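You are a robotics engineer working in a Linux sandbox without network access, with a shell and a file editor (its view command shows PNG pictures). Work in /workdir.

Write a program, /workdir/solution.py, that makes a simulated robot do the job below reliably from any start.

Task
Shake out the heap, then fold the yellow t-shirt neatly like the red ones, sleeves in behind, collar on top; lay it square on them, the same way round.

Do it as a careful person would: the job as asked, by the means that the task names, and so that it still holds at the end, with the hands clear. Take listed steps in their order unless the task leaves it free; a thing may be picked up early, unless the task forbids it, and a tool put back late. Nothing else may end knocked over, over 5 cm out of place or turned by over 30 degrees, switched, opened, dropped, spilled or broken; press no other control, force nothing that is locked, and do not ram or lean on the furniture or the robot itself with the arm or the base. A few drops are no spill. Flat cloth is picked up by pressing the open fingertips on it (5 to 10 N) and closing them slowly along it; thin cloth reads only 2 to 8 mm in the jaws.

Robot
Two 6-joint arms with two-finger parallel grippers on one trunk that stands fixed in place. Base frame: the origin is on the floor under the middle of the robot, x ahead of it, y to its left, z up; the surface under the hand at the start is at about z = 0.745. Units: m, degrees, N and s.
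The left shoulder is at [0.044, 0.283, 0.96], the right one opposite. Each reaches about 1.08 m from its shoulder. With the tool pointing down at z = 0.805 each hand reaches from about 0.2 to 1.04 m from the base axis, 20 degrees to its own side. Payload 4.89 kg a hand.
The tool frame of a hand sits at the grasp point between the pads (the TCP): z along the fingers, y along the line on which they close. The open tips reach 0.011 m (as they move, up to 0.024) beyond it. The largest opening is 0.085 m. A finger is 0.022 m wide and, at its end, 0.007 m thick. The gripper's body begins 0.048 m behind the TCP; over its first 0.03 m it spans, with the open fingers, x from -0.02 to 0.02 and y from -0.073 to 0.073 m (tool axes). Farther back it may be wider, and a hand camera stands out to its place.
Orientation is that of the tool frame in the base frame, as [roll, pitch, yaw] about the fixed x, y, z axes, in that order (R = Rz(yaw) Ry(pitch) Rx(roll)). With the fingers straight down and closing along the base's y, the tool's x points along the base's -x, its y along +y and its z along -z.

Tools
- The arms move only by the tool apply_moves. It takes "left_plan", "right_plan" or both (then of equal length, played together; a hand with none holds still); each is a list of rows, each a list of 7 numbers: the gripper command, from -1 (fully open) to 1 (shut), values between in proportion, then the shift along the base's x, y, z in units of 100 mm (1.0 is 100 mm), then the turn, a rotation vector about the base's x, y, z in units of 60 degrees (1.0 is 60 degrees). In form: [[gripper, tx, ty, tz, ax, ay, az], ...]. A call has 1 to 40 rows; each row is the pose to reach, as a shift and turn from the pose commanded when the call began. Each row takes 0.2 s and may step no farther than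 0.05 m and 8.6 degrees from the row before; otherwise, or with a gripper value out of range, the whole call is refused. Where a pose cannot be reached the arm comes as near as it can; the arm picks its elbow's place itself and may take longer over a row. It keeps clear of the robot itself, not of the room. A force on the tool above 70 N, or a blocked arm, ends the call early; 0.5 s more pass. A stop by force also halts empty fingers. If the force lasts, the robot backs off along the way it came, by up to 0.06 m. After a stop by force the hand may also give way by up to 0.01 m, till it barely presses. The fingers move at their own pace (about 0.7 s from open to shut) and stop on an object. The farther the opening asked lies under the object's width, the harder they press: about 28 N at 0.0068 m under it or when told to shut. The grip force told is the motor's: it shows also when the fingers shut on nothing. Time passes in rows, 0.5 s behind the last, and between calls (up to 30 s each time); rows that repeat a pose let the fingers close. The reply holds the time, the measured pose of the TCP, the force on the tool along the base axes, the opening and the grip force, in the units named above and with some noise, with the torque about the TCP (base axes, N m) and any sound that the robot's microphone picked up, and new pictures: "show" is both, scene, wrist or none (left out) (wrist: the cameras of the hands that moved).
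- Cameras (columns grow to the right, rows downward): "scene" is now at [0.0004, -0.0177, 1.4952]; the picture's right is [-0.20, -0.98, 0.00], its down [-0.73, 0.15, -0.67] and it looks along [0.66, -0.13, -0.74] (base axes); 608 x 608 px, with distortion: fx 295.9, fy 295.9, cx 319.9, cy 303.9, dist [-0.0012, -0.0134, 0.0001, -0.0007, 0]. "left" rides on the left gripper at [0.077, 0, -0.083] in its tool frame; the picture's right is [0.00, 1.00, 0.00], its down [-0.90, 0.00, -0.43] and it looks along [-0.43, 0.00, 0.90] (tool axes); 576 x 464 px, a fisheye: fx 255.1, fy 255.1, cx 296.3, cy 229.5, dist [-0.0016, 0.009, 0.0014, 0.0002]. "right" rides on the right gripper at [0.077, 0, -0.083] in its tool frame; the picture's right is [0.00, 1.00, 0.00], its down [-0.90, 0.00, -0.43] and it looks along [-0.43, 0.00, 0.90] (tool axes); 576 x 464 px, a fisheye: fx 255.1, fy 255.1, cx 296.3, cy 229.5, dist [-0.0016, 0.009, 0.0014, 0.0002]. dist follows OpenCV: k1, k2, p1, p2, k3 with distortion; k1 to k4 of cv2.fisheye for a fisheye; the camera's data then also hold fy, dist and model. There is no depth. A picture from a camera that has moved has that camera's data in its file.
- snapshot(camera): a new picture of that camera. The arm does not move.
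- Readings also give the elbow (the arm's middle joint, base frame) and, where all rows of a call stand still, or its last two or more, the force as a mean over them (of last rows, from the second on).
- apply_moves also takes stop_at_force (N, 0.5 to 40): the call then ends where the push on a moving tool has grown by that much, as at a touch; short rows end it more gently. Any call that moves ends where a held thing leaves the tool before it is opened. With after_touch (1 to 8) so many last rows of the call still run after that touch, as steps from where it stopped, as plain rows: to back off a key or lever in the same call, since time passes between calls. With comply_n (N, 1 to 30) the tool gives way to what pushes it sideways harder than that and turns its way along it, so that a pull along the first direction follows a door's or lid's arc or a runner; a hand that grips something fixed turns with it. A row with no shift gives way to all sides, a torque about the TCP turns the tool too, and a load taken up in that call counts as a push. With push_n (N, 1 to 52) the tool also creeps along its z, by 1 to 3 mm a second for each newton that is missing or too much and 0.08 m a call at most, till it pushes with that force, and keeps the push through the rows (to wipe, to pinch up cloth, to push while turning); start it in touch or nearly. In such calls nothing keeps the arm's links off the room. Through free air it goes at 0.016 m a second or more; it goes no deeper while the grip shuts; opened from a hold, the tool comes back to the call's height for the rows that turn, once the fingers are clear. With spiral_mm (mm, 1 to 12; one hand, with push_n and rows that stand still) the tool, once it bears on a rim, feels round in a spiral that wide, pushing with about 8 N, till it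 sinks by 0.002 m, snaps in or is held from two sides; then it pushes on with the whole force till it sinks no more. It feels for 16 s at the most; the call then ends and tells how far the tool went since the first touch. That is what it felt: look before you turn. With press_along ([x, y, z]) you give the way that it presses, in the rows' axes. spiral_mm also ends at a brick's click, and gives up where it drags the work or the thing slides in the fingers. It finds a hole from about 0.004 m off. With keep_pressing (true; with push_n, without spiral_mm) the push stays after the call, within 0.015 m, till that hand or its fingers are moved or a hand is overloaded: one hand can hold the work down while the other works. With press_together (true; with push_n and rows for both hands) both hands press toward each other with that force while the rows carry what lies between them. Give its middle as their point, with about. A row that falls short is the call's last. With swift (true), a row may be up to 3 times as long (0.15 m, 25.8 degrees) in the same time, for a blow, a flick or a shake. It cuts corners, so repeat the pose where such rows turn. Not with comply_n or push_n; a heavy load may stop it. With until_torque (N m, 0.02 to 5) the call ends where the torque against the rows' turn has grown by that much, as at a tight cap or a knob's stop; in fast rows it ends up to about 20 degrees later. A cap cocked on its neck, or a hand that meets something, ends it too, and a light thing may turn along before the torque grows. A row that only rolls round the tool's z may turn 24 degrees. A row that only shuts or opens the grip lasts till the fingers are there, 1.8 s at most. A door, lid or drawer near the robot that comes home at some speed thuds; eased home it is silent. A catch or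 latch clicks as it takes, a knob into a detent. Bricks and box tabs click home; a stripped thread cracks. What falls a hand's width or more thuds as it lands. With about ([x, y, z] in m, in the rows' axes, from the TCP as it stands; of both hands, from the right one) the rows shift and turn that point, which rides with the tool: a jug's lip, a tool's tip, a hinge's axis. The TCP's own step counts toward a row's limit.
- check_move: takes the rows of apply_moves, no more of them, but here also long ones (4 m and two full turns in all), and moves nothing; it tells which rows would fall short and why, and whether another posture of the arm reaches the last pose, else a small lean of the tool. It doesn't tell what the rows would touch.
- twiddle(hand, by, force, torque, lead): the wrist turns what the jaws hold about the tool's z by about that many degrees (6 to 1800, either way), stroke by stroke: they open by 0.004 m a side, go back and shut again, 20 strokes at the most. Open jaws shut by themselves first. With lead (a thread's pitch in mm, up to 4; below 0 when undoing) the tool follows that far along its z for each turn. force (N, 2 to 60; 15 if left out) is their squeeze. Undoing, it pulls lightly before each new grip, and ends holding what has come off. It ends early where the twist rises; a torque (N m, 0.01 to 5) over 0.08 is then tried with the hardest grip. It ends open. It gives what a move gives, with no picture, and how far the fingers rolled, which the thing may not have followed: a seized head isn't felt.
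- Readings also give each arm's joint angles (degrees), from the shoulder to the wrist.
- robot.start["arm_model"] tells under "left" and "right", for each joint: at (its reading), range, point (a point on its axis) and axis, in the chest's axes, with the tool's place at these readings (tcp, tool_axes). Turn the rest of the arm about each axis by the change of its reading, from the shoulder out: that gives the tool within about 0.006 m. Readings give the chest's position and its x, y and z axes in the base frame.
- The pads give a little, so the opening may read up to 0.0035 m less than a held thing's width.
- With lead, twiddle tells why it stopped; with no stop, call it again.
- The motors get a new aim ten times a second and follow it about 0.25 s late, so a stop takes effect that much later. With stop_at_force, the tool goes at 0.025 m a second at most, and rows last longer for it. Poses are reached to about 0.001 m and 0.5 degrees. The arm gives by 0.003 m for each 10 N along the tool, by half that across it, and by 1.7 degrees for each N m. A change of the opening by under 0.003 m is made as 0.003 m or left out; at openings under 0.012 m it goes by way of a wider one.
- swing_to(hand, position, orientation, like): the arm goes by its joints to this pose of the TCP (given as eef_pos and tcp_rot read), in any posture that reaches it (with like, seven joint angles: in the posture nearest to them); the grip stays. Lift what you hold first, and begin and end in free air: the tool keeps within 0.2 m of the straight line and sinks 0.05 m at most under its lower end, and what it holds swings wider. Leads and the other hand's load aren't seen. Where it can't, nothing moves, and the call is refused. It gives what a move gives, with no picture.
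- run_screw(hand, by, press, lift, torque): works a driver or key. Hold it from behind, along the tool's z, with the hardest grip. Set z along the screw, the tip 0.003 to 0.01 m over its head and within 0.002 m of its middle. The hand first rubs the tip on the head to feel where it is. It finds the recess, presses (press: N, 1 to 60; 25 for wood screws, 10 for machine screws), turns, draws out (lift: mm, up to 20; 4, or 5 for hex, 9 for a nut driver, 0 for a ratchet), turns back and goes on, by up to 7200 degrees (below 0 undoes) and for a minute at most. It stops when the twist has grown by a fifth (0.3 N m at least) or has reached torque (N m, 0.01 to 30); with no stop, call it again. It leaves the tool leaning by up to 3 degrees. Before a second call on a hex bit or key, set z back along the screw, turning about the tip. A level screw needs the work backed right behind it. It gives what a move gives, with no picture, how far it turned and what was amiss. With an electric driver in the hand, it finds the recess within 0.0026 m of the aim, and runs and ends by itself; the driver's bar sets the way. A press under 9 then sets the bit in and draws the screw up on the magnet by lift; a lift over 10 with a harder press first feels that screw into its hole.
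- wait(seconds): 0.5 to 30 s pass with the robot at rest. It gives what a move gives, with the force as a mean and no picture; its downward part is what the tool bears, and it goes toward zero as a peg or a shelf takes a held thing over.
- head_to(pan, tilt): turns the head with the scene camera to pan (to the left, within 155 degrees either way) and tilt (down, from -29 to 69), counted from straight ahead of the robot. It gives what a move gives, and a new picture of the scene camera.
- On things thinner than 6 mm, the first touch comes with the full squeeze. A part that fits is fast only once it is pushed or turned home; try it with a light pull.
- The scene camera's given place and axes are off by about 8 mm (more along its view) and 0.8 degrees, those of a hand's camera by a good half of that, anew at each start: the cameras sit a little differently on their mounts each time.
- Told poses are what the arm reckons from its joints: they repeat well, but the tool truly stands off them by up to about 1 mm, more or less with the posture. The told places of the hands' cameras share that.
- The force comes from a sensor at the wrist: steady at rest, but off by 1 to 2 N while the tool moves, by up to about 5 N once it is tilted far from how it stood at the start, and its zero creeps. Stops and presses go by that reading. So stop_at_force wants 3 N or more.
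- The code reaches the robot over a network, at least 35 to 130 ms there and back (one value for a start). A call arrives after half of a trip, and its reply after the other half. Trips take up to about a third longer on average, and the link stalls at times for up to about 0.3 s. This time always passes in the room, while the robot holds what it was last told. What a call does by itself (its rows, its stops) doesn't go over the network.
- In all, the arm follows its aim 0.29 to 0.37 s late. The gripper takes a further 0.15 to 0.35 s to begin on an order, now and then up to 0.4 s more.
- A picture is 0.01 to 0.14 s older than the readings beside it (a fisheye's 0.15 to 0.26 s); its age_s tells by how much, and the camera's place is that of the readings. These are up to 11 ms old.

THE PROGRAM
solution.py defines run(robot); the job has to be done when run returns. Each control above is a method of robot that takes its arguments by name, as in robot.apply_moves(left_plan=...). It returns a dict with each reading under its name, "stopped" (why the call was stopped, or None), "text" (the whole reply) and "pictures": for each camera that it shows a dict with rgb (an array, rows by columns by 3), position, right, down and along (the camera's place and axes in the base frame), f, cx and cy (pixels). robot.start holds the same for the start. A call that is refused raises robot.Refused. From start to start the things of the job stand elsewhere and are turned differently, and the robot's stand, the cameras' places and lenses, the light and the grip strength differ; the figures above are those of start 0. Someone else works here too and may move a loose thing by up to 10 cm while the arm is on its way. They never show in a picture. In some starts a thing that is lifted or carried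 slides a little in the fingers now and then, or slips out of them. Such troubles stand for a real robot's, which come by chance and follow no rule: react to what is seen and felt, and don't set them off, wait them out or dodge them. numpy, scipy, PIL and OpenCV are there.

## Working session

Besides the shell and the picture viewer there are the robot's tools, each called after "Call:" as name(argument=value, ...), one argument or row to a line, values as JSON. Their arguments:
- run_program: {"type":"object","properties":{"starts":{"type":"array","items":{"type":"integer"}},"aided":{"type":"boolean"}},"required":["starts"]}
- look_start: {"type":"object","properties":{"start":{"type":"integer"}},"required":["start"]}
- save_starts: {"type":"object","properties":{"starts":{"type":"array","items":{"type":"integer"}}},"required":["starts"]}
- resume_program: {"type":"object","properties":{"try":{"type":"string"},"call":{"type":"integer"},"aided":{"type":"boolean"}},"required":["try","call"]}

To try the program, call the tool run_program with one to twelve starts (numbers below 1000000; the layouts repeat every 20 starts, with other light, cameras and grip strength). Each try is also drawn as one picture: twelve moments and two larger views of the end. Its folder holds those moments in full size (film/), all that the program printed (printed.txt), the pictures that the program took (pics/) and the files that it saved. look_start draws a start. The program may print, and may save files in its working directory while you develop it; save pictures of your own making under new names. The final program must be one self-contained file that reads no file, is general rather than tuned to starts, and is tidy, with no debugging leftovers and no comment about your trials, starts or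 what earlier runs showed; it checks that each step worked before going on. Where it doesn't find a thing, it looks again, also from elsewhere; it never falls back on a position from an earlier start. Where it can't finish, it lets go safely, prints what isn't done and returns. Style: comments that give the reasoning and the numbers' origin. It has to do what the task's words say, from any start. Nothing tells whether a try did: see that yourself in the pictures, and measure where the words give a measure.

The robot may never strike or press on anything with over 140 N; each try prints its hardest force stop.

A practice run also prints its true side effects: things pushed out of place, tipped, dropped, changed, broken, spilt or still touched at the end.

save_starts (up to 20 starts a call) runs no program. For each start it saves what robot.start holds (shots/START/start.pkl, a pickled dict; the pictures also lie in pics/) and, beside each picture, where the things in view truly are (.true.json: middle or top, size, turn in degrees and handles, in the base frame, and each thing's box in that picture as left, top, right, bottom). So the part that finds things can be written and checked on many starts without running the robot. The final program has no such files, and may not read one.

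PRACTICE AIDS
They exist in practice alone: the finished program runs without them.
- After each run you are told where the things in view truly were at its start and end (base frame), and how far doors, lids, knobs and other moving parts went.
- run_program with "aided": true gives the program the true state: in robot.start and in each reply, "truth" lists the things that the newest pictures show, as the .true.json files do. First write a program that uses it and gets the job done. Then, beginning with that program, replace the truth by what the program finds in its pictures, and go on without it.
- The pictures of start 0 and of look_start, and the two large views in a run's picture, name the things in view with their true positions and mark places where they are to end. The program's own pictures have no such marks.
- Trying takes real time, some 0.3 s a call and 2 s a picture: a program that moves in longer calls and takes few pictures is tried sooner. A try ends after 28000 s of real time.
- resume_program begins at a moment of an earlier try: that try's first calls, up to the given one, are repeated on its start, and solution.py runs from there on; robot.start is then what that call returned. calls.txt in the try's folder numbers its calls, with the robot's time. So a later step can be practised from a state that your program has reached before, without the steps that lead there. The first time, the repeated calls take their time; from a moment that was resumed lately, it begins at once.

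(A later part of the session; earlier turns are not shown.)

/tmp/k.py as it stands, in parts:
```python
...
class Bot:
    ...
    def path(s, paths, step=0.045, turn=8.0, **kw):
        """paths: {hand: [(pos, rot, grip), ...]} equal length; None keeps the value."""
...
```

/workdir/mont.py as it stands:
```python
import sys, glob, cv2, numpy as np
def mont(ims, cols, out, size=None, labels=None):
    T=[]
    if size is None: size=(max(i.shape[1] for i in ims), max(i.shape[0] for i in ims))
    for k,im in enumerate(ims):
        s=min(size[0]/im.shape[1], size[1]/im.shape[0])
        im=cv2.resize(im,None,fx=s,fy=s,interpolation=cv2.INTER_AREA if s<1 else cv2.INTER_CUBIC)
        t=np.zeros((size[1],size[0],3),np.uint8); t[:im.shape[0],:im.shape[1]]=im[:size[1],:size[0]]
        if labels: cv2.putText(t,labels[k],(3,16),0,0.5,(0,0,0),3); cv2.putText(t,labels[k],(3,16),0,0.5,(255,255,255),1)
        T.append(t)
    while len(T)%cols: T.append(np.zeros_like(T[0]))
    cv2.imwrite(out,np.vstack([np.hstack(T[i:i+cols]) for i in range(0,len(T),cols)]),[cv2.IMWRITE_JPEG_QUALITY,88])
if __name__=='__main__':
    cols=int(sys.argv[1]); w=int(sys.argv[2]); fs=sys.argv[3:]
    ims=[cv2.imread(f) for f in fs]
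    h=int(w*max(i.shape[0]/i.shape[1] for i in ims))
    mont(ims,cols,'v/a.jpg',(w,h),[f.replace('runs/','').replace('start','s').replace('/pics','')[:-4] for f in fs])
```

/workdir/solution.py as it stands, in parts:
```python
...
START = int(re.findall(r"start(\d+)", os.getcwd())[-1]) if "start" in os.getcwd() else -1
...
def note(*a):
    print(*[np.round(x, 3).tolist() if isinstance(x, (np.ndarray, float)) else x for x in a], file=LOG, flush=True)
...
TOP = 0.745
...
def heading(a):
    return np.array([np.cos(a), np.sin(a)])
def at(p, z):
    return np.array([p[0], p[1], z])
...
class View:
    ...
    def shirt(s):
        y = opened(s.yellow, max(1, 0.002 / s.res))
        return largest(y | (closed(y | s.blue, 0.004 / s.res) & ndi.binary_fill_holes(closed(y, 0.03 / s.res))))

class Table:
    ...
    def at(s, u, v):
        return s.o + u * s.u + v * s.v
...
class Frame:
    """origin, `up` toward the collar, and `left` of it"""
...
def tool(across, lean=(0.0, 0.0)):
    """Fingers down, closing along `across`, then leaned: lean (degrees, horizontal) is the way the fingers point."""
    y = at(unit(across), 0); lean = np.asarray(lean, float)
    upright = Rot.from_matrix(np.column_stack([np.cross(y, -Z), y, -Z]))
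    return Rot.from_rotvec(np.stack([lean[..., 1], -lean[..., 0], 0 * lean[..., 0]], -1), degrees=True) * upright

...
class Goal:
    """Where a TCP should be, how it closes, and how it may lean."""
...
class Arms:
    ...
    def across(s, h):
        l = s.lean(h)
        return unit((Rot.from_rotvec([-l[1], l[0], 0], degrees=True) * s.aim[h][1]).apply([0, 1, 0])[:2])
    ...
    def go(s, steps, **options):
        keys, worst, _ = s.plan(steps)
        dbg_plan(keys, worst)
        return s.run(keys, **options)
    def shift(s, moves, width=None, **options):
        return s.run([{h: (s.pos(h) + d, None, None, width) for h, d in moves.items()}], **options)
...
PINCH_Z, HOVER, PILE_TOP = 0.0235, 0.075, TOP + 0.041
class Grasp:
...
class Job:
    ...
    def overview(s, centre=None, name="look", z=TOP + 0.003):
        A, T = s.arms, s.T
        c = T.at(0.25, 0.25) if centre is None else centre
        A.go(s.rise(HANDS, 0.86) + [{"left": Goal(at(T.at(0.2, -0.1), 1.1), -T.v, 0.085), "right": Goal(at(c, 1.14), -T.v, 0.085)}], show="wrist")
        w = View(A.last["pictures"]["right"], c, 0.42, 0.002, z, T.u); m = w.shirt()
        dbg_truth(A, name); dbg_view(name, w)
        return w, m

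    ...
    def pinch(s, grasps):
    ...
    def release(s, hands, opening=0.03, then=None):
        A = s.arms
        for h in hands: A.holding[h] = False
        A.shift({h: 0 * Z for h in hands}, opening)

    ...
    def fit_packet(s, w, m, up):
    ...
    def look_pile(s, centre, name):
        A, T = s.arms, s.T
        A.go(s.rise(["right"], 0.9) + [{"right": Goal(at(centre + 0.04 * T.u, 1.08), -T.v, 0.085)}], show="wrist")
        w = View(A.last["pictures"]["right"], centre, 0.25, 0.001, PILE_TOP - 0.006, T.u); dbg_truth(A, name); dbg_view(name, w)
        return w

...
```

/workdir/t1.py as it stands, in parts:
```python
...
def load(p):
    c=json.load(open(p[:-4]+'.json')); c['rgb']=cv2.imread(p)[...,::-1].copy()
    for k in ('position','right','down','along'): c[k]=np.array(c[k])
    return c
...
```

```bash
cd /workdir && for s in 26 20 39 25 24 36; do echo == $s; grep "^   mv\|strain\|options" runs/009_start$s/log.txt | tail -n 3| cut -c1-420; grep "joint angles\|out of reach\|short by\|itself" runs/009_start$s/log.txt | cut -c1-250; done; for s in 31 35 27; do echo == $s; tail -n 9 runs/009_start$s/log.txt | cut -c1-260; done; python3 mont.py 6 280 runs/009_start31/d09* runs/009_start31/d10* runs/009_start35/d09* runs/009_start35/d1* runs/009_start27/d0[3-7]*
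```

```text
== 26
  options [13.34, 1.84]
   strain 1.519 [{'left': ([0.87, -0.01, 0.77], [-1.0, -25.0]), 'right': ([0.87, -0.13, 0.77], [-0.0, -0.0])}]
   mv t=140.4 r=808 17 ('l', [0.8539, -0.0011, 0.8496], [-1.0, -29.0], [-0.3, -1.0, -0.2], 0.0351) ('r', [0.8617, -0.1339, 0.8508], [-0.0, 0.0], [0.2, 0.2, 0.2], 0.0348) stopped in row 17 (left hand): the arm was blocked (forearm on something outside); the commanded pose is now the measured one SHORT
== 20
  options [10.59, 1.62]
   strain 1.254 [{'left': ([0.86, -0.03, 0.77], [0.0, -25.0]), 'right': ([0.84, -0.17, 0.77], [0.0, -0.0])}]
   mv t=128.9 r=811 16 ('l', [0.797, 0.0253, 0.9006], [-0.0, -24.0], [-1.2, 1.0, 0.3], 0.0353) ('r', [0.7938, -0.1538, 0.9087], [-0.0, 2.0], [0.3, 0.8, 0.3], 0.0353) stopped in row 15 (left hand): the arm was blocked; the commanded pose is now the measured one SHORT
== 39
  options [31.9, 5.77]
   strain 4.453 [{'left': ([0.94, -0.05, 0.77], [-0.0, -40.0]), 'right': ([0.93, -0.18, 0.77], [0.0, 5.0])}]
   mv t=120.4 r=766 15 ('l', [0.9158, -0.0278, 0.8621], [0.0, -28.0], [0.8, -0.5, 0.9], 0.0356) ('r', [0.9137, -0.1804, 0.8599], [-0.0, 10.0], [-0.3, -0.6, 0.0], 0.0356) stopped in row 15 (left hand): the arm was blocked (forearm on something outside); the commanded pose is now the measured one SHORT
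== 25
   mv t=127.6 r=791 22 ('l', [0.3061, 0.0153, 0.7936], [45.0, 0.0], [-0.1, 1.1, 0.2], 0.0023) ('r', [0.3095, -0.1336, 0.7896], [10.0, 0.0], [-1.0, -0.1, 1.1], 0.0036)  
   mv t=128.9 r=802 1 ('l', [0.3061, 0.0153, 0.7936], [45.0, 0.0], [-0.2, 0.9, 0.0], 0.0244) ('r', [0.3095, -0.1336, 0.7896], [10.0, -0.0], [-1.3, -0.2, 0.6], 0.0244)  
   mv t=129.7 r=808 1 ('l', [0.3062, 0.0154, 0.7936], [45.0, -0.0], [0.1, 1.1, -0.8], 0.0244) ('r', [0.2696, -0.1358, 0.7919], [10.0, -0.0], [-0.7, 0.0, 0.7], 0.0244)  SHORT
left_joint angles: [60.4, 34.7, 0.0, 136.8, 197.6, 127.7, 53.1]
left hand out of reach, approached as far as the arm can: row 1 (row 1: the arm would meet the robot's body; short by 0.04 m and 0.0 degrees)
right_joint angles: [35.5, 8.0, 0.0, 150.6, 166.9, 95.8, 33.3]
== 24
   mv t=135.9 r=875 22 ('l', [0.2801, -0.0291, 0.7903], [39.0, -22.0], [0.2, 0.7, 0.8], 0.0024) ('r', [0.2748, -0.174, 0.7906], [14.0, -14.0], [0.1, 0.4, 1.3], 0.004)  
   mv t=137.6 r=886 1 ('l', [0.2802, -0.0291, 0.7902], [39.0, -22.0], [-0.3, 0.9, 0.5], 0.0252) ('r', [0.275, -0.1741, 0.7902], [14.0, -14.0], [-0.1, 0.5, 0.7], 0.0252)  
   mv t=138.6 r=891 1 ('l', [0.2569, -0.0285, 0.7911], [39.0, -22.0], [0.3, 0.8, 0.3], 0.0252) ('r', [0.2354, -0.1731, 0.7924], [14.0, -14.0], [-0.1, 0.5, 0.1], 0.0252)  SHORT
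left_joint angles: [61.0, 39.4, 0.0, 141.3, 221.4, 111.5, -38.8]
left hand out of reach, approached as far as the arm can: row 1 (row 1: the arm would meet the robot's body; short by 0.018 m and 0.0 degrees)
right_joint angles: [45.1, 6.8, 0.0, 151.0, 157.7, 110.3, -43.1]
== 36
  options [66.22, 29.51]
   strain 28.201 [{'left': ([0.98, -0.05, 0.77], [27.0, 29.0]), 'right': ([0.79, -0.32, 0.77], [-0.0, -0.0])}]
   mv t=91.3 r=577 27 ('l', [0.9008, -0.0226, 0.8798], [25.0, 25.0], [0.5, 0.1, -1.4], 0.0353) ('r', [0.7852, -0.2941, 0.8772], [1.0, 1.0], [-0.3, 0.6, 0.1], 0.0353)  SHORT
left_joint angles: [27.7, 82.6, 0.0, 1.2, 95.6, 123.5, -83.5]
left hand out of reach, approached as far as the arm can: row 24 (row 24: joint 3 at its end (1 is at the shoulder); short by 0.019 m and 6.0 degrees)
right_joint angles: [-0.9, 38.9, 0.0, 77.3, 117.2, 89.2, -47.5]
== 31
TRUTH flat open 0.94 top 0.775 [[0.868, 0.108, 0.747], [0.869, -0.233, 0.75], [0.535, -0.28, 0.752], [0.533, 0.106, 0.751]] [0.392, -0.063, 0.747] box [[0.451, 0.118, 0.75], [0.451, -0.245, 0.748], [0.869, -0.233, 0.75], [0.868, 0.108, 0.747]]
flat [0.856, -0.063] [-1.0, -0.001] 0.497 0.35
  options [0.0, 2.62]
   mv t=88.2 r=548 14 ('l', [0.474, -0.2711, 0.8432], [5.0, 0.0], [0.4, -0.6, -0.2], 0.0252) ('r', [0.8376, -0.225, 0.8436], [10.0, 0.0], [0.3, -0.4, 0.1], 0.0248)  
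  aim [-0.0, 0.018]
  aim [-0.0, 0.003]
   mv t=89.8 r=552 4 ('l', [0.4742, -0.2534, 0.7708], [0.0, 0.0], [1.8, -0.6, 4.0], 0.0252) ('r', [0.8373, -0.2213, 0.771], [0.0, 0.0], [-0.7, 0.0, 3.5], 0.0248)  
   mv t=95.5 r=592 1 ('l', [0.4743, -0.2538, 0.7709], [0.0, 0.0], [1.5, 0.5, 5.7], 0.0008) ('r', [0.8372, -0.2218, 0.7713], [0.0, 0.0], [-0.7, -0.1, 4.7], 0.0028)  
SETBACK a pinch caught no cloth
== 35
   mv t=78.5 r=535 5 ('l', [0.4525, -0.0101, 1.275], [0.0, 0.0], [0.6, -0.2, -1.3], 0.0037) ('r', [0.4549, -0.3101, 1.2745], [0.0, 0.0], [0.5, -0.3, -1.0], 0.0032)  
   mv t=82.7 r=560 17 ('l', [0.9281, -0.0061, 0.7756], [20.0, 0.0], [-0.2, 0.8, 0.3], 0.0037) ('r', [0.9292, -0.3054, 0.7754], [0.0, 0.0], [-0.4, 0.0, -0.2], 0.0032)  
   mv t=84.3 r=568 1 ('l', [0.9278, -0.0062, 0.7748], [20.0, 0.0], [0.1, 0.6, -0.5], 0.0304) ('r', [0.9291, -0.3056, 0.7756], [0.0, 0.0], [-0.2, -0.1, -0.6], 0.0299)  
   mv t=87.5 r=575 12 ('l', [0.651, 0.1719, 1.0999], [10.0, 0.0], [-0.1, 0.0, -0.6], 0.0851) ('r', [0.7036, -0.1781, 1.1399], [0.0, 0.0], [0.5, -0.3, -0.6], 0.0849)  
TRUTH flat open 0.92 top 0.781 [[0.937, 0.012, 0.748], [0.932, -0.315, 0.755], [0.57, -0.354, 0.75], [0.584, 0.009, 0.746]] [0.465, -0.155, 0.747] box [[0.521, 0.039, 0.752], [0.528, -0.358, 0.776], [0.932, -0.318, 0.765], [0.937, 0.012, 0.748]]
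flat [0.94, -0.151] [-1.0, -0.002] 0.482 0.343
  options [0.61, 46.33]
   mv t=91.4 r=579 14 ('l', [0.5724, -0.3544, 0.8434], [40.0, 0.0], [0.3, 1.1, -1.4], 0.0352) ('r', [0.919, -0.3037, 0.8438], [20.0, 0.0], [1.2, -1.2, -0.6], 0.0352)  
SETBACK the cloth is not where it was
== 27
   mv t=58.5 r=492 1 ('l', [0.6491, 0.2064, 1.1668], [-0.0, -1.0], [0.2, -5.6, -0.6], 0.0041) ('r', [0.6522, -0.2024, 1.1672], [-0.0, 0.0], [-0.6, 5.9, -1.0], 0.0053) stopped in row 1 (right hand): the force on the tool changed by as much as was asked; the com
   mv t=59.3 r=499 1 ('l', [0.6492, 0.2019, 1.1663], [-0.0, -1.0], [0.1, -3.7, -0.6], 0.0036) ('r', [0.6533, -0.1983, 1.1666], [-0.0, 0.0], [-0.1, 3.8, -1.1], 0.0053)  
gap 0.399
   mv t=61.8 r=526 9 ('l', [0.6495, 0.2014, 1.1663], [-0.0, -1.0], [0.1, -4.3, -0.6], 0.0036) ('r', [0.6534, -0.1984, 1.1665], [-0.0, 0.0], [-0.1, 4.1, -0.7], 0.0053)  
   mv t=65.4 r=554 14 ('l', [0.4611, 0.1996, 0.7992], [0.0, 0.0], [0.1, -4.6, -0.1], 0.0036) ('r', [0.4651, -0.2004, 0.8295], [0.0, 0.0], [-0.5, 4.9, -0.9], 0.0053)  
   mv t=67.4 r=569 1 ('l', [0.4608, 0.1998, 0.799], [0.0, 0.0], [-0.2, 0.0, -0.2], 0.0296) ('r', [0.4653, -0.2003, 0.8295], [0.0, 0.0], [-0.3, 0.0, -0.4], 0.0299)  
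   mv t=71.0 r=581 14 ('l', [0.5491, 0.3222, 1.0986], [0.0, 0.0], [0.1, -0.7, -0.6], 0.0852) ('r', [0.6027, -0.0304, 1.138], [0.0, 0.0], [0.0, -0.3, 0.0], 0.0852)  
TRUTH hem open 0.62 top 0.788 [[0.564, 0.265, 0.725], [0.518, 0.112, 0.757], [0.442, -0.219, 0.763], [0.636, 0.035, 0.746]] [0.627, -0.173, 0.747] box [[0.411, 0.186, 0.748], [0.417, -0.227, 0.757], [0.686, -0.162, 0.747], [0.567, 0.265, 0.736]]
SETBACK no hem[ WARN:0@0.008] global loadsave.cpp:275 findDecoder imread_('runs/009_start35/d1*'): can't open/read file: check file path/integrity
Traceback (most recent call last):
  File "/workdir/mont.py", line 16, in <module>
    h=int(w*max(i.shape[0]/i.shape[1] for i in ims))
            ~~~^^^^^^^^^^^^^^^^^^^^^^^^^^^^^^^^^^^^
  File "/workdir/mont.py", line 16, in <genexpr>
    h=int(w*max(i.shape[0]/i.shape[1] for i in ims))
                ^^^^^^^
AttributeError: 'NoneType' object has no attribute 'shape'
```

View /workdir/v/a.jpg

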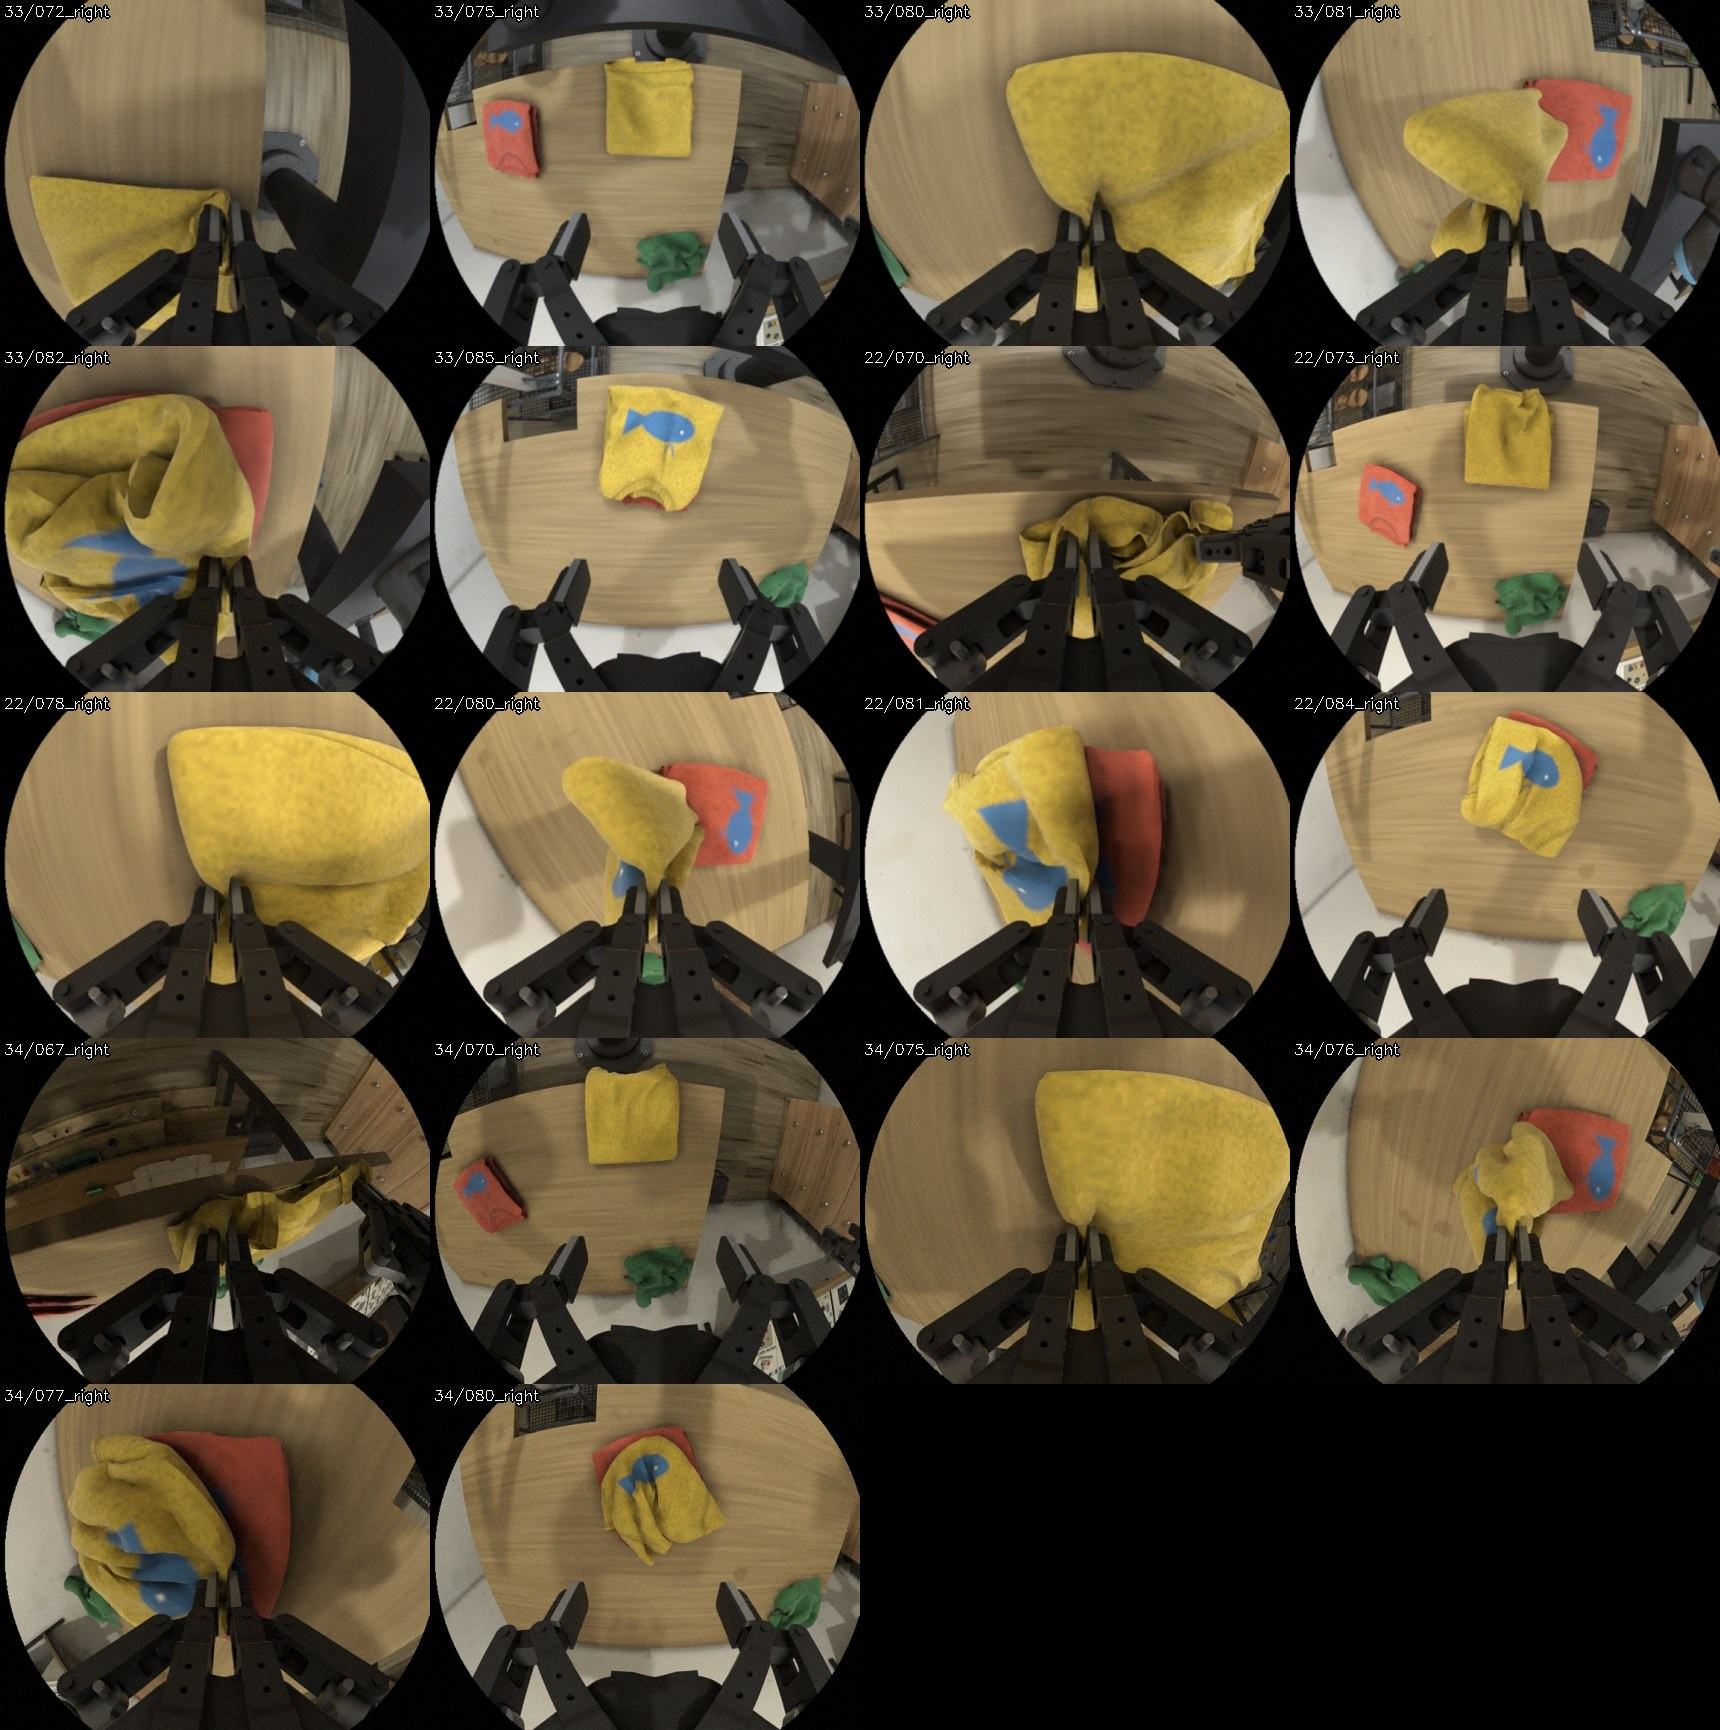

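```bash
cd /workdir && python3 mont.py 5 280 runs/009_start31/d09* runs/009_start31/d10* runs/009_start35/d09* runs/009_start27/d0[1-7]* ; grep "TRUTH\|^gap" runs/009_start27/log.txt | cut -c1-170
```

```text
TRUTH heap open 0.18 top 0.837 [[0.64, 0.151, 0.746], [0.691, 0.105, 0.746], [0.665, -0.011, 0.749], [0.632, 0.065, 0.746]] [0.634, 0.078, 0.804] box [[0.564, 0.114, 0.76
TRUTH dangle open 0.2 top 1.047 [[0.649, 0.031, 0.747], [0.561, -0.125, 0.752], [0.604, -0.227, 1.013], [0.569, 0.064, 0.746]] [0.562, -0.181, 0.801] box [[0.547, 0.052, 
gap 0.497
TRUTH sleeve open 0.4 top 0.828 [[0.499, 0.234, 0.734], [0.613, -0.025, 0.747], [0.465, -0.256, 0.795], [0.456, 0.239, 0.746]] [0.518, -0.026, 0.747] box [[0.43, 0.235, 0
gap 0.399
TRUTH hem open 0.62 top 0.788 [[0.564, 0.265, 0.725], [0.518, 0.112, 0.757], [0.442, -0.219, 0.763], [0.636, 0.035, 0.746]] [0.627, -0.173, 0.747] box [[0.411, 0.186, 0.7
```

View /workdir/v/a.jpg

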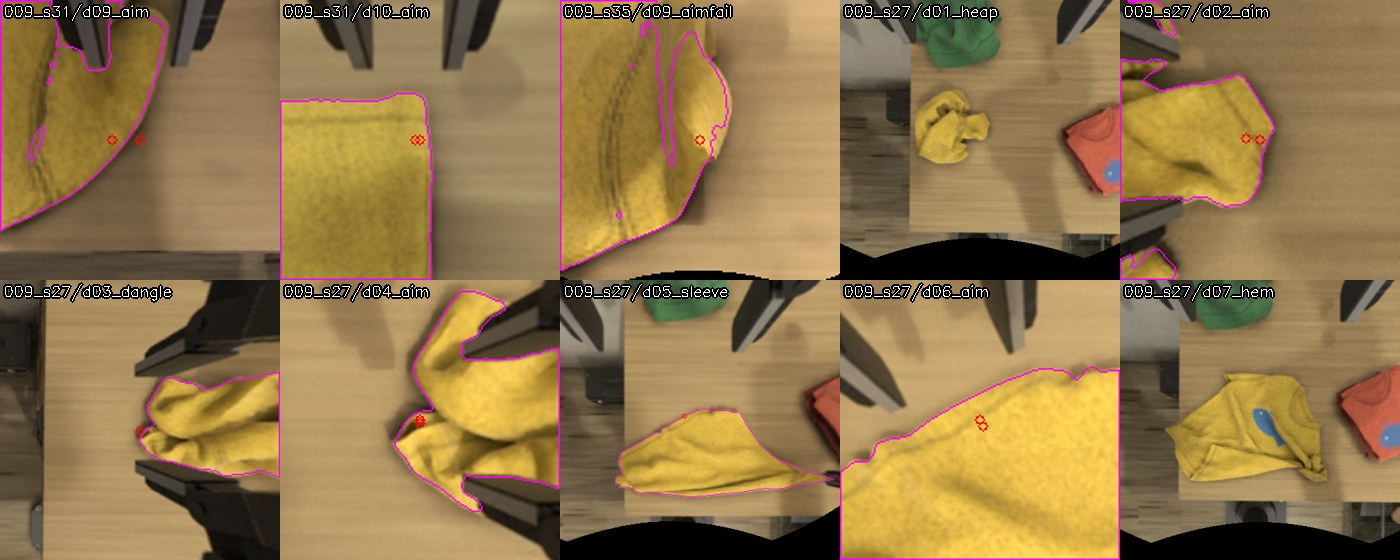

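```bash
cd /workdir && sed -n 54,68p runs/009_start33/calls.txt; cat > src/exp.py <<'E'

import pickle
RUN = int(re.findall(r"runs/(\d+)", os.getcwd())[-1]) if "runs/" in os.getcwd() else 0
def run(robot):
    s = Job(robot); A = s.arms
    L = pickle.load(open("/workdir/layouts.pkl", "rb"))[START % 20] if os.path.exists("/workdir/layouts.pkl") else dict(o=[0.26, 0.12], a=0)
    s.T = A.table = T = Table(L["o"], L["a"])
    lift, op, lean = {10: (0.05, 0.05, 0), 11: (0.02, 0.05, 0), 12: (0.06, 0.06, 50)}.get(RUN, (0.05, 0.05, 0))
    note(RUN, lift, op, lean)
    w, m = s.overview(T.at(0.16, 0.25), name="half", z=TOP + 0.01); K = s.fit_packet(w, m, T.u)
    P = Frame([0.426, -0.532], heading(np.radians(-8)))
    ins = op / 2 - 0.008
    g = Grasp(K.at(-K.size[0] / 2 + ins, 0), K.left, op, edges=[(-K.left, ins)], z=TOP + 0.002)
    s.pinch({"right": g})
    sg = np.sign(A.across("right") @ K.left); a0, a1 = K.left * sg, P.left * sg
    G = lambda p, z, a, l=0: {"right": Goal(at(p, z) - PINCH_Z * tool(a, l * P.left).apply(Z), a, None, l * P.left)}
    end = -0.108 + op - 0.016
    A.go([G(g.p - 0.03 * K.left, TOP + 0.03, a0), G(P.at(0.2, 0), PILE_TOP + lift, a1, lean), G(P.at(0.12, 0), PILE_TOP + lift, a1, lean)], step=0.02, show="both")
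    A.go([G(P.at(0.06, 0), PILE_TOP + lift, a1, lean)], step=0.02, show="both")
    A.go([G(P.at(0.0, 0), PILE_TOP + lift, a1, lean), G(P.at(end, 0), PILE_TOP + 0.008, a1, lean)], step=0.02, show="both")
    s.release(["right"], 0.04)
    A.shift({"right": at(-P.left * 0.04, 0.015)})
    w = s.look_pile(P.o, "end"); s.fit_packet(w, w.shirt(), P.up)
E
cat solution.py src/exp.py > /tmp/s.py; cp /tmp/s.py solution.py
```

```text
54 133.6 s apply_moves
55 138.8 s apply_moves
56 140.3 s apply_moves
57 141.4 s apply_moves
58 145.4 s apply_moves
59 148.4 s apply_moves
60 151.6 s apply_moves
61 153.1 s apply_moves
62 156.1 s apply_moves
63 163.0 s apply_moves
64 166.6 s apply_moves
65 168.1 s apply_moves
66 169.2 s apply_moves
67 172.8 s apply_moves
```

Call:
resume_program(
  try="009_start33",
  call=58,
  aided=true,
)

```text
start 33: the program ran to its end; ended at 166 s after 10 calls; force stops 0; side effects: none; picture: runs/010_start33/film.png
truly, at the start (base frame, m): yellow t-shirt middle [0.551, -0.036, 0.777], its own corners (two of the hem, then the upper outer ends) [[0.513, 0.012, 0.746], [0.574, -0.021, 0.746], [0.576, -0.14, 0.748], [0.526, -0.074, 0.746]], the middle of its top edge [0.524, -0.06, 0.804], 18% lying open; switch base leaflet middle [0.879, 0.362, 1.213], turned -90.0 degrees
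truly, at the end (base frame, m): yellow t-shirt middle [0.44, -0.509, 0.795], its own corners (two of the hem, then the upper outer ends) [[0.32, -0.44, 0.766], [0.314, -0.532, 0.787], [0.419, -0.535, 0.796], [0.429, -0.457, 0.792]], the middle of its top edge [0.342, -0.465, 0.789], 26% lying open; folded red t-shirt middle [0.42, -0.562, 0.776], turned -103.0 degrees; folded red t-shirt middle [0.434, -0.545, 0.755], turned -102.0 degrees; switch base leaflet middle [0.879, 0.362, 1.213], turned -90.0 degrees
```

Call:
resume_program(
  try="009_start33",
  call=58,
  aided=true,
)

```text
start 33: the program ran to its end; ended at 165 s after 10 calls; force stops 0; side effects: none; picture: runs/011_start33/film.png
truly, at the start (base frame, m): yellow t-shirt middle [0.551, -0.036, 0.777], its own corners (two of the hem, then the upper outer ends) [[0.513, 0.012, 0.746], [0.574, -0.021, 0.746], [0.576, -0.14, 0.748], [0.526, -0.074, 0.746]], the middle of its top edge [0.524, -0.06, 0.804], 18% lying open; switch base leaflet middle [0.879, 0.362, 1.213], turned -90.0 degrees
truly, at the end (base frame, m): yellow t-shirt middle [0.436, -0.514, 0.792], its own corners (two of the hem, then the upper outer ends) [[0.314, -0.452, 0.759], [0.307, -0.552, 0.791], [0.416, -0.541, 0.796], [0.423, -0.468, 0.782]], the middle of its top edge [0.335, -0.476, 0.789], 25% lying open; folded red t-shirt middle [0.411, -0.585, 0.776], turned -104.0 degrees; folded red t-shirt middle [0.431, -0.554, 0.755], turned -102.0 degrees; switch base leaflet middle [0.879, 0.362, 1.213], turned -90.0 degrees
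```

Call:
resume_program(
  try="009_start33",
  call=58,
  aided=true,
)

```text
start 33: the program crashed; ended at 161 s after 8 calls; force stops 0; side effects: rack is still touched; child tee is still touched; picture: runs/012_start33/film.png
truly, at the start (base frame, m): yellow t-shirt middle [0.551, -0.036, 0.777], its own corners (two of the hem, then the upper outer ends) [[0.513, 0.012, 0.746], [0.574, -0.021, 0.746], [0.576, -0.14, 0.748], [0.526, -0.074, 0.746]], the middle of its top edge [0.524, -0.06, 0.804], 18% lying open; switch base leaflet middle [0.879, 0.362, 1.213], turned -90.0 degrees
truly, at the end (base frame, m): yellow t-shirt middle [0.432, -0.487, 0.8], its own corners (two of the hem, then the upper outer ends) [[0.309, -0.432, 0.769], [0.322, -0.512, 0.795], [0.425, -0.515, 0.798], [0.415, -0.435, 0.791]], the middle of its top edge [0.33, -0.455, 0.791], 23% lying open; folded red t-shirt middle [0.425, -0.54, 0.776], turned -98.0 degrees; folded red t-shirt middle [0.436, -0.537, 0.755], turned -101.0 degrees; switch base leaflet middle [0.879, 0.362, 1.213], turned -90.0 degrees
Traceback (most recent call last):
  File "solution.py", line 708, in run
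    A.go([G(P.at(0.0, 0), PILE_TOP + lift, a1, lean), G(P.at(end, 0), PILE_TOP + 0.008, a1, lean)], step=0.02, show="both")
    ~~~~^^^^^^^^^^^^^^^^^^^^^^^^^^^^^^^^^^^^^^^^^^^^^^^^^^^^^^^^^^^^^^^^^^^^^^^^^^^^^^^^^^^^^^^^^^^^^^^^^^^^^^^^^^^^^^^^^^^
  File "solution.py", line 389, in go
    return s.run(keys, **options)
           ~~~~~^^^^^^^^^^^^^^^^^
  File "solution.py", line 370, in run
    return s.send(rows, **options)
           ~~~~~~^^^^^^^^^^^^^^^^^
  File "solution.py", line 354, in send
    raise Setback(s.last["stopped"] or "an arm fell short of its pose")
<run_path>.Setback: stopped in row 8 (right hand): the arm was blocked (forearm on something outside); the commanded pose is now the measured one
```

```bash
cd /workdir; ls -l --time-style=full-iso runs/01[012]_start33/film.png | cut -c30-; grep -h "mv\|packet\|TRUTH end" runs/010_start33/log.txt runs/011_start33/log.txt runs/012_start33/log.txt | cut -c1-150; python3 - <<'E'
import glob,cv2
from mont import mont
ims=[];labs=[]
for s in (10,11,12):
    fs=sorted(glob.glob('runs/0%d_start33/pics/*_right.png'%s))
    print(len(fs))
    for f in (fs[3:]+fs[-1:])[:4]: ims.append(cv2.imread(f)); labs.append(str(s)+f[-14:-4])
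mont(ims,4,'v/a.jpg',(400,322),labs)
E
```

```text
517 1970-01-01 00:00:00.000000000 +0000 runs/010_start33/film.png
449 1970-01-01 00:00:00.000000000 +0000 runs/011_start33/film.png
684 1970-01-01 00:00:00.000000000 +0000 runs/012_start33/film.png
   mv t=146.7 r=677 2 ('l', [0.4619, 0.221, 1.1], [0.0, 0.0], [-0.8, -0.2, 0.4], 0.0849) ('r', [0.425, -0.1292, 1.1407], [0.0, 0.0], [0.0, 0.3, 0.1], 
packet [0.37, -0.118] -1.5 [0.216, 0.244] out [0.002, 0.008, 0.004, 0.002]
   mv t=148.9 r=680 7 ('r', [0.3685, -0.2089, 0.8466], [0.0, 0.0], [0.1, 0.1, 0.1], 0.0504)  
   mv t=150.5 r=687 4 ('r', [0.3686, -0.2039, 0.7733], [0.0, 0.0], [-0.8, -0.1, 5.7], 0.0507)  
   mv t=153.0 r=705 1 ('r', [0.3689, -0.2023, 0.7758], [0.0, 0.0], [-0.3, 2.1, 12.3], 0.0051)  
   mv t=156.8 r=725 15 ('r', [0.4431, -0.4129, 0.86], [0.0, 0.0], [-0.6, 0.7, -0.6], 0.0051)  
   mv t=158.1 r=735 3 ('r', [0.4342, -0.4728, 0.8598], [0.0, 0.0], [-0.2, 0.5, -0.8], 0.0051)  
   mv t=160.6 r=760 8 ('r', [0.4157, -0.6047, 0.8194], [0.0, 0.0], [0.4, 2.7, 2.0], 0.0051)  
   mv t=162.0 r=770 1 ('r', [0.4157, -0.6053, 0.8187], [0.0, 0.0], [-0.6, -0.3, 0.9], 0.0399)  
   mv t=162.9 r=777 1 ('r', [0.4103, -0.6447, 0.8334], [0.0, 0.0], [-0.1, 0.0, -0.2], 0.0399)  
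   mv t=165.8 r=783 7 ('r', [0.4661, -0.5318, 1.0808], [0.0, 0.0], [-0.5, -0.1, -0.7], 0.0852)  
TRUTH end open 0.26 top 0.826 [[0.32, -0.44, 0.766], [0.314, -0.532, 0.787], [0.419, -0.535, 0.796], [0.429, -0.457, 0.792]] [0.342, -0.465, 0.789] bo
packet [0.433, -0.519] -10.0 [0.213, 0.239] out [0.005, 0.007, 0.015, 0.003]
   mv t=146.7 r=9 2 ('l', [0.4623, 0.2213, 1.0998], [0.0, 0.0], [-0.3, -0.2, 0.1], 0.0849) ('r', [0.4248, -0.1291, 1.1408], [0.0, 0.0], [0.0, 0.3, 0.1
packet [0.37, -0.118] -1.5 [0.216, 0.244] out [0.002, 0.008, 0.004, 0.001]
   mv t=148.9 r=12 7 ('r', [0.3679, -0.2087, 0.8467], [0.0, 0.0], [0.1, -0.1, 0.1], 0.0504)  
   mv t=150.5 r=18 4 ('r', [0.3684, -0.2033, 0.7733], [0.0, 0.0], [-0.9, -0.1, 5.9], 0.0507)  
   mv t=152.4 r=34 1 ('r', [0.3689, -0.2027, 0.7756], [0.0, 0.0], [0.1, 1.4, 12.0], 0.0051)  
   mv t=156.0 r=59 14 ('r', [0.4429, -0.4131, 0.8301], [0.0, 0.0], [0.4, 1.1, -0.1], 0.0051)  
   mv t=157.3 r=73 3 ('r', [0.4343, -0.4719, 0.8302], [0.0, 0.0], [-0.1, 0.8, -0.7], 0.0051)  
   mv t=159.5 r=97 7 ('r', [0.4155, -0.6046, 0.8194], [0.0, 0.0], [0.7, 3.4, 3.4], 0.0051)  
   mv t=161.5 r=110 1 ('r', [0.4156, -0.6048, 0.8192], [0.0, 0.0], [-0.2, -0.5, 0.0], 0.0399)  
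   mv t=162.4 r=116 1 ('r', [0.4099, -0.645, 0.8328], [0.0, 0.0], [-0.7, 0.1, -0.6], 0.0399)  
   mv t=164.6 r=121 7 ('r', [0.4656, -0.5315, 1.0807], [0.0, 0.0], [-0.3, 0.0, -0.3], 0.0852)  
TRUTH end open 0.25 top 0.834 [[0.314, -0.452, 0.759], [0.307, -0.552, 0.791], [0.416, -0.541, 0.796], [0.423, -0.468, 0.782]] [0.335, -0.476, 0.789] 
packet [0.432, -0.519] -6.5 [0.207, 0.238] out [0.004, 0.007, 0.007, 0.003]
   mv t=146.7 r=10 2 ('l', [0.4622, 0.221, 1.0997], [0.0, 0.0], [-0.9, -0.1, 0.5], 0.0849) ('r', [0.4245, -0.1293, 1.1405], [0.0, 0.0], [0.0, 0.4, 0.1
packet [0.371, -0.119] -1.5 [0.215, 0.244] out [0.002, 0.008, 0.005, 0.002]
   mv t=148.9 r=12 7 ('r', [0.3679, -0.2047, 0.847], [0.0, 0.0], [0.1, -0.1, 0.0], 0.0603)  
   mv t=150.5 r=20 4 ('r', [0.3684, -0.1993, 0.7728], [0.0, 0.0], [0.0, -0.3, 2.3], 0.0603)  
   mv t=151.4 r=26 1 ('r', [0.3687, -0.1988, 0.7716], [0.0, 0.0], [0.5, -0.4, 3.8], 0.0603)  
   mv t=153.7 r=44 1 ('r', [0.3692, -0.1986, 0.7755], [0.0, 0.0], [0.1, -1.6, 14.8], 0.0069)  
   mv t=157.7 r=73 16 ('r', [0.4402, -0.4313, 0.8616], [7.0, 50.0], [1.2, -0.5, -1.9], 0.0063)  
   mv t=159.1 r=86 3 ('r', [0.4314, -0.4902, 0.8617], [7.0, 50.0], [0.8, -0.4, -2.1], 0.0063)  
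   mv t=161.3 r=107 8 ('r', [0.4172, -0.5908, 0.8282], [7.0, 50.0], [1.5, 0.0, -1.4], 0.0063) stopped in row 8 (right hand): the arm was blocked (fore
8
8
7
```

View /workdir/v/a.jpg

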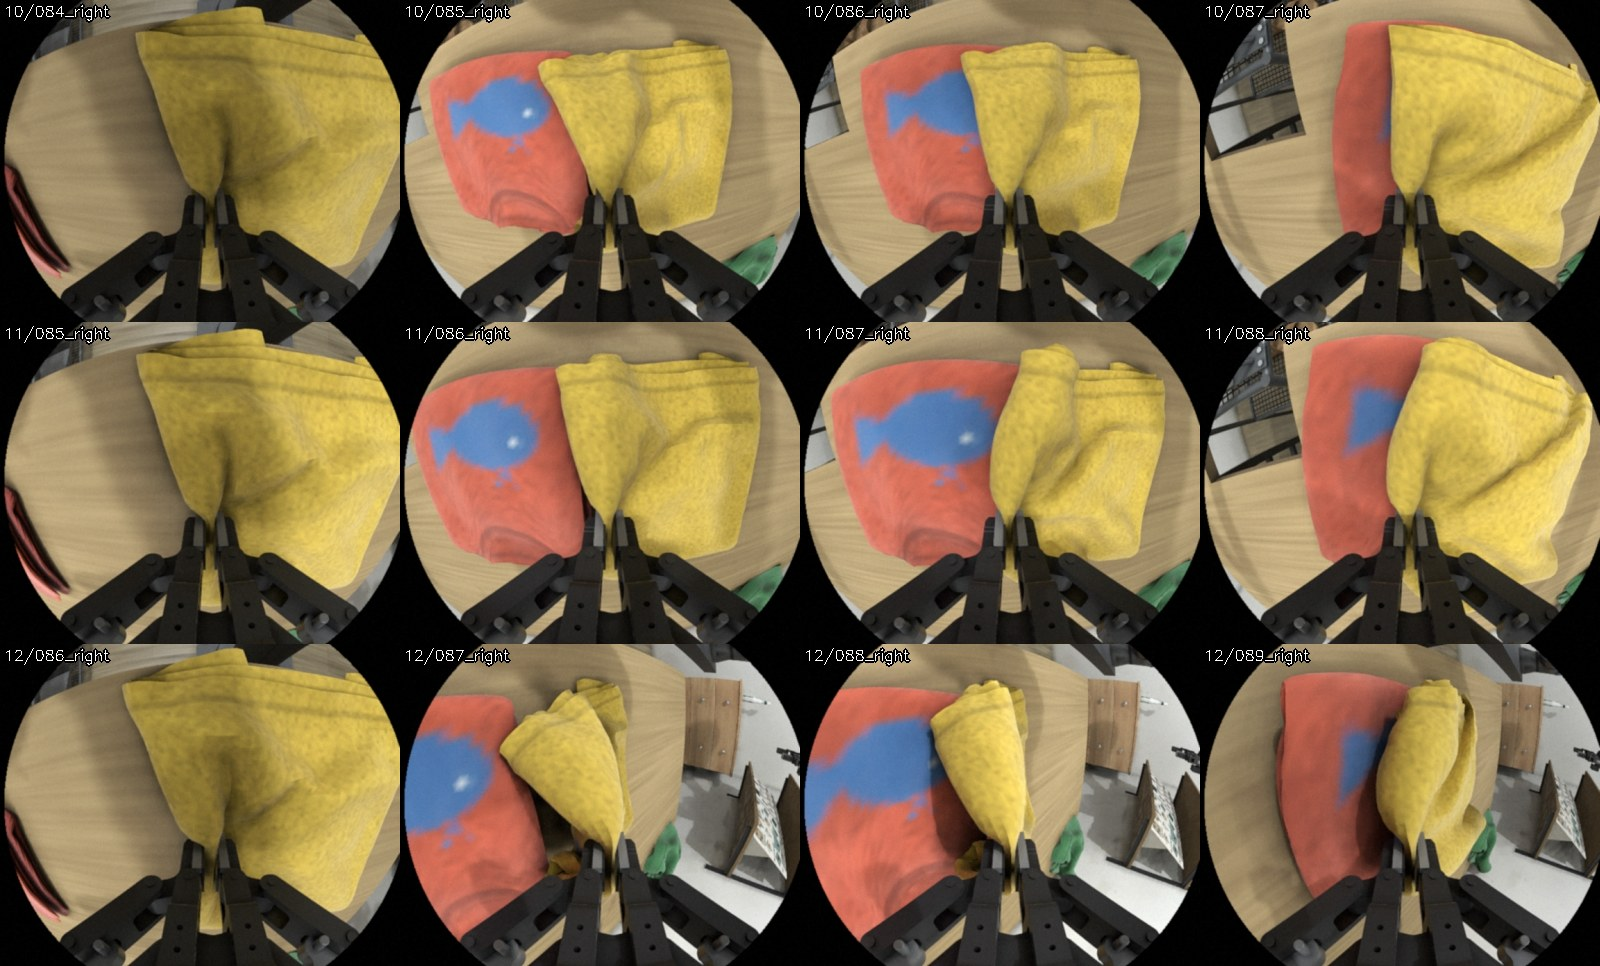

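```bash
cd /workdir && python3 mont.py 3 520 runs/010_start33/d*end.png runs/011_start33/d*end.png runs/010_start33/pics/087_scene.png shots/3/pics/000_scene.png shots/12/pics/000_scene.png shots/9/pics/000_scene.png; ls runs/012_start33/film
```

```text
00_141s.png
01_141s.png
02_149s.png
03_149s.png
04_158s.png
05_158s.png
06_159s.png
07_159s.png
08_161s.png
09_161s.png
10_161s.png
11_161s.png
```

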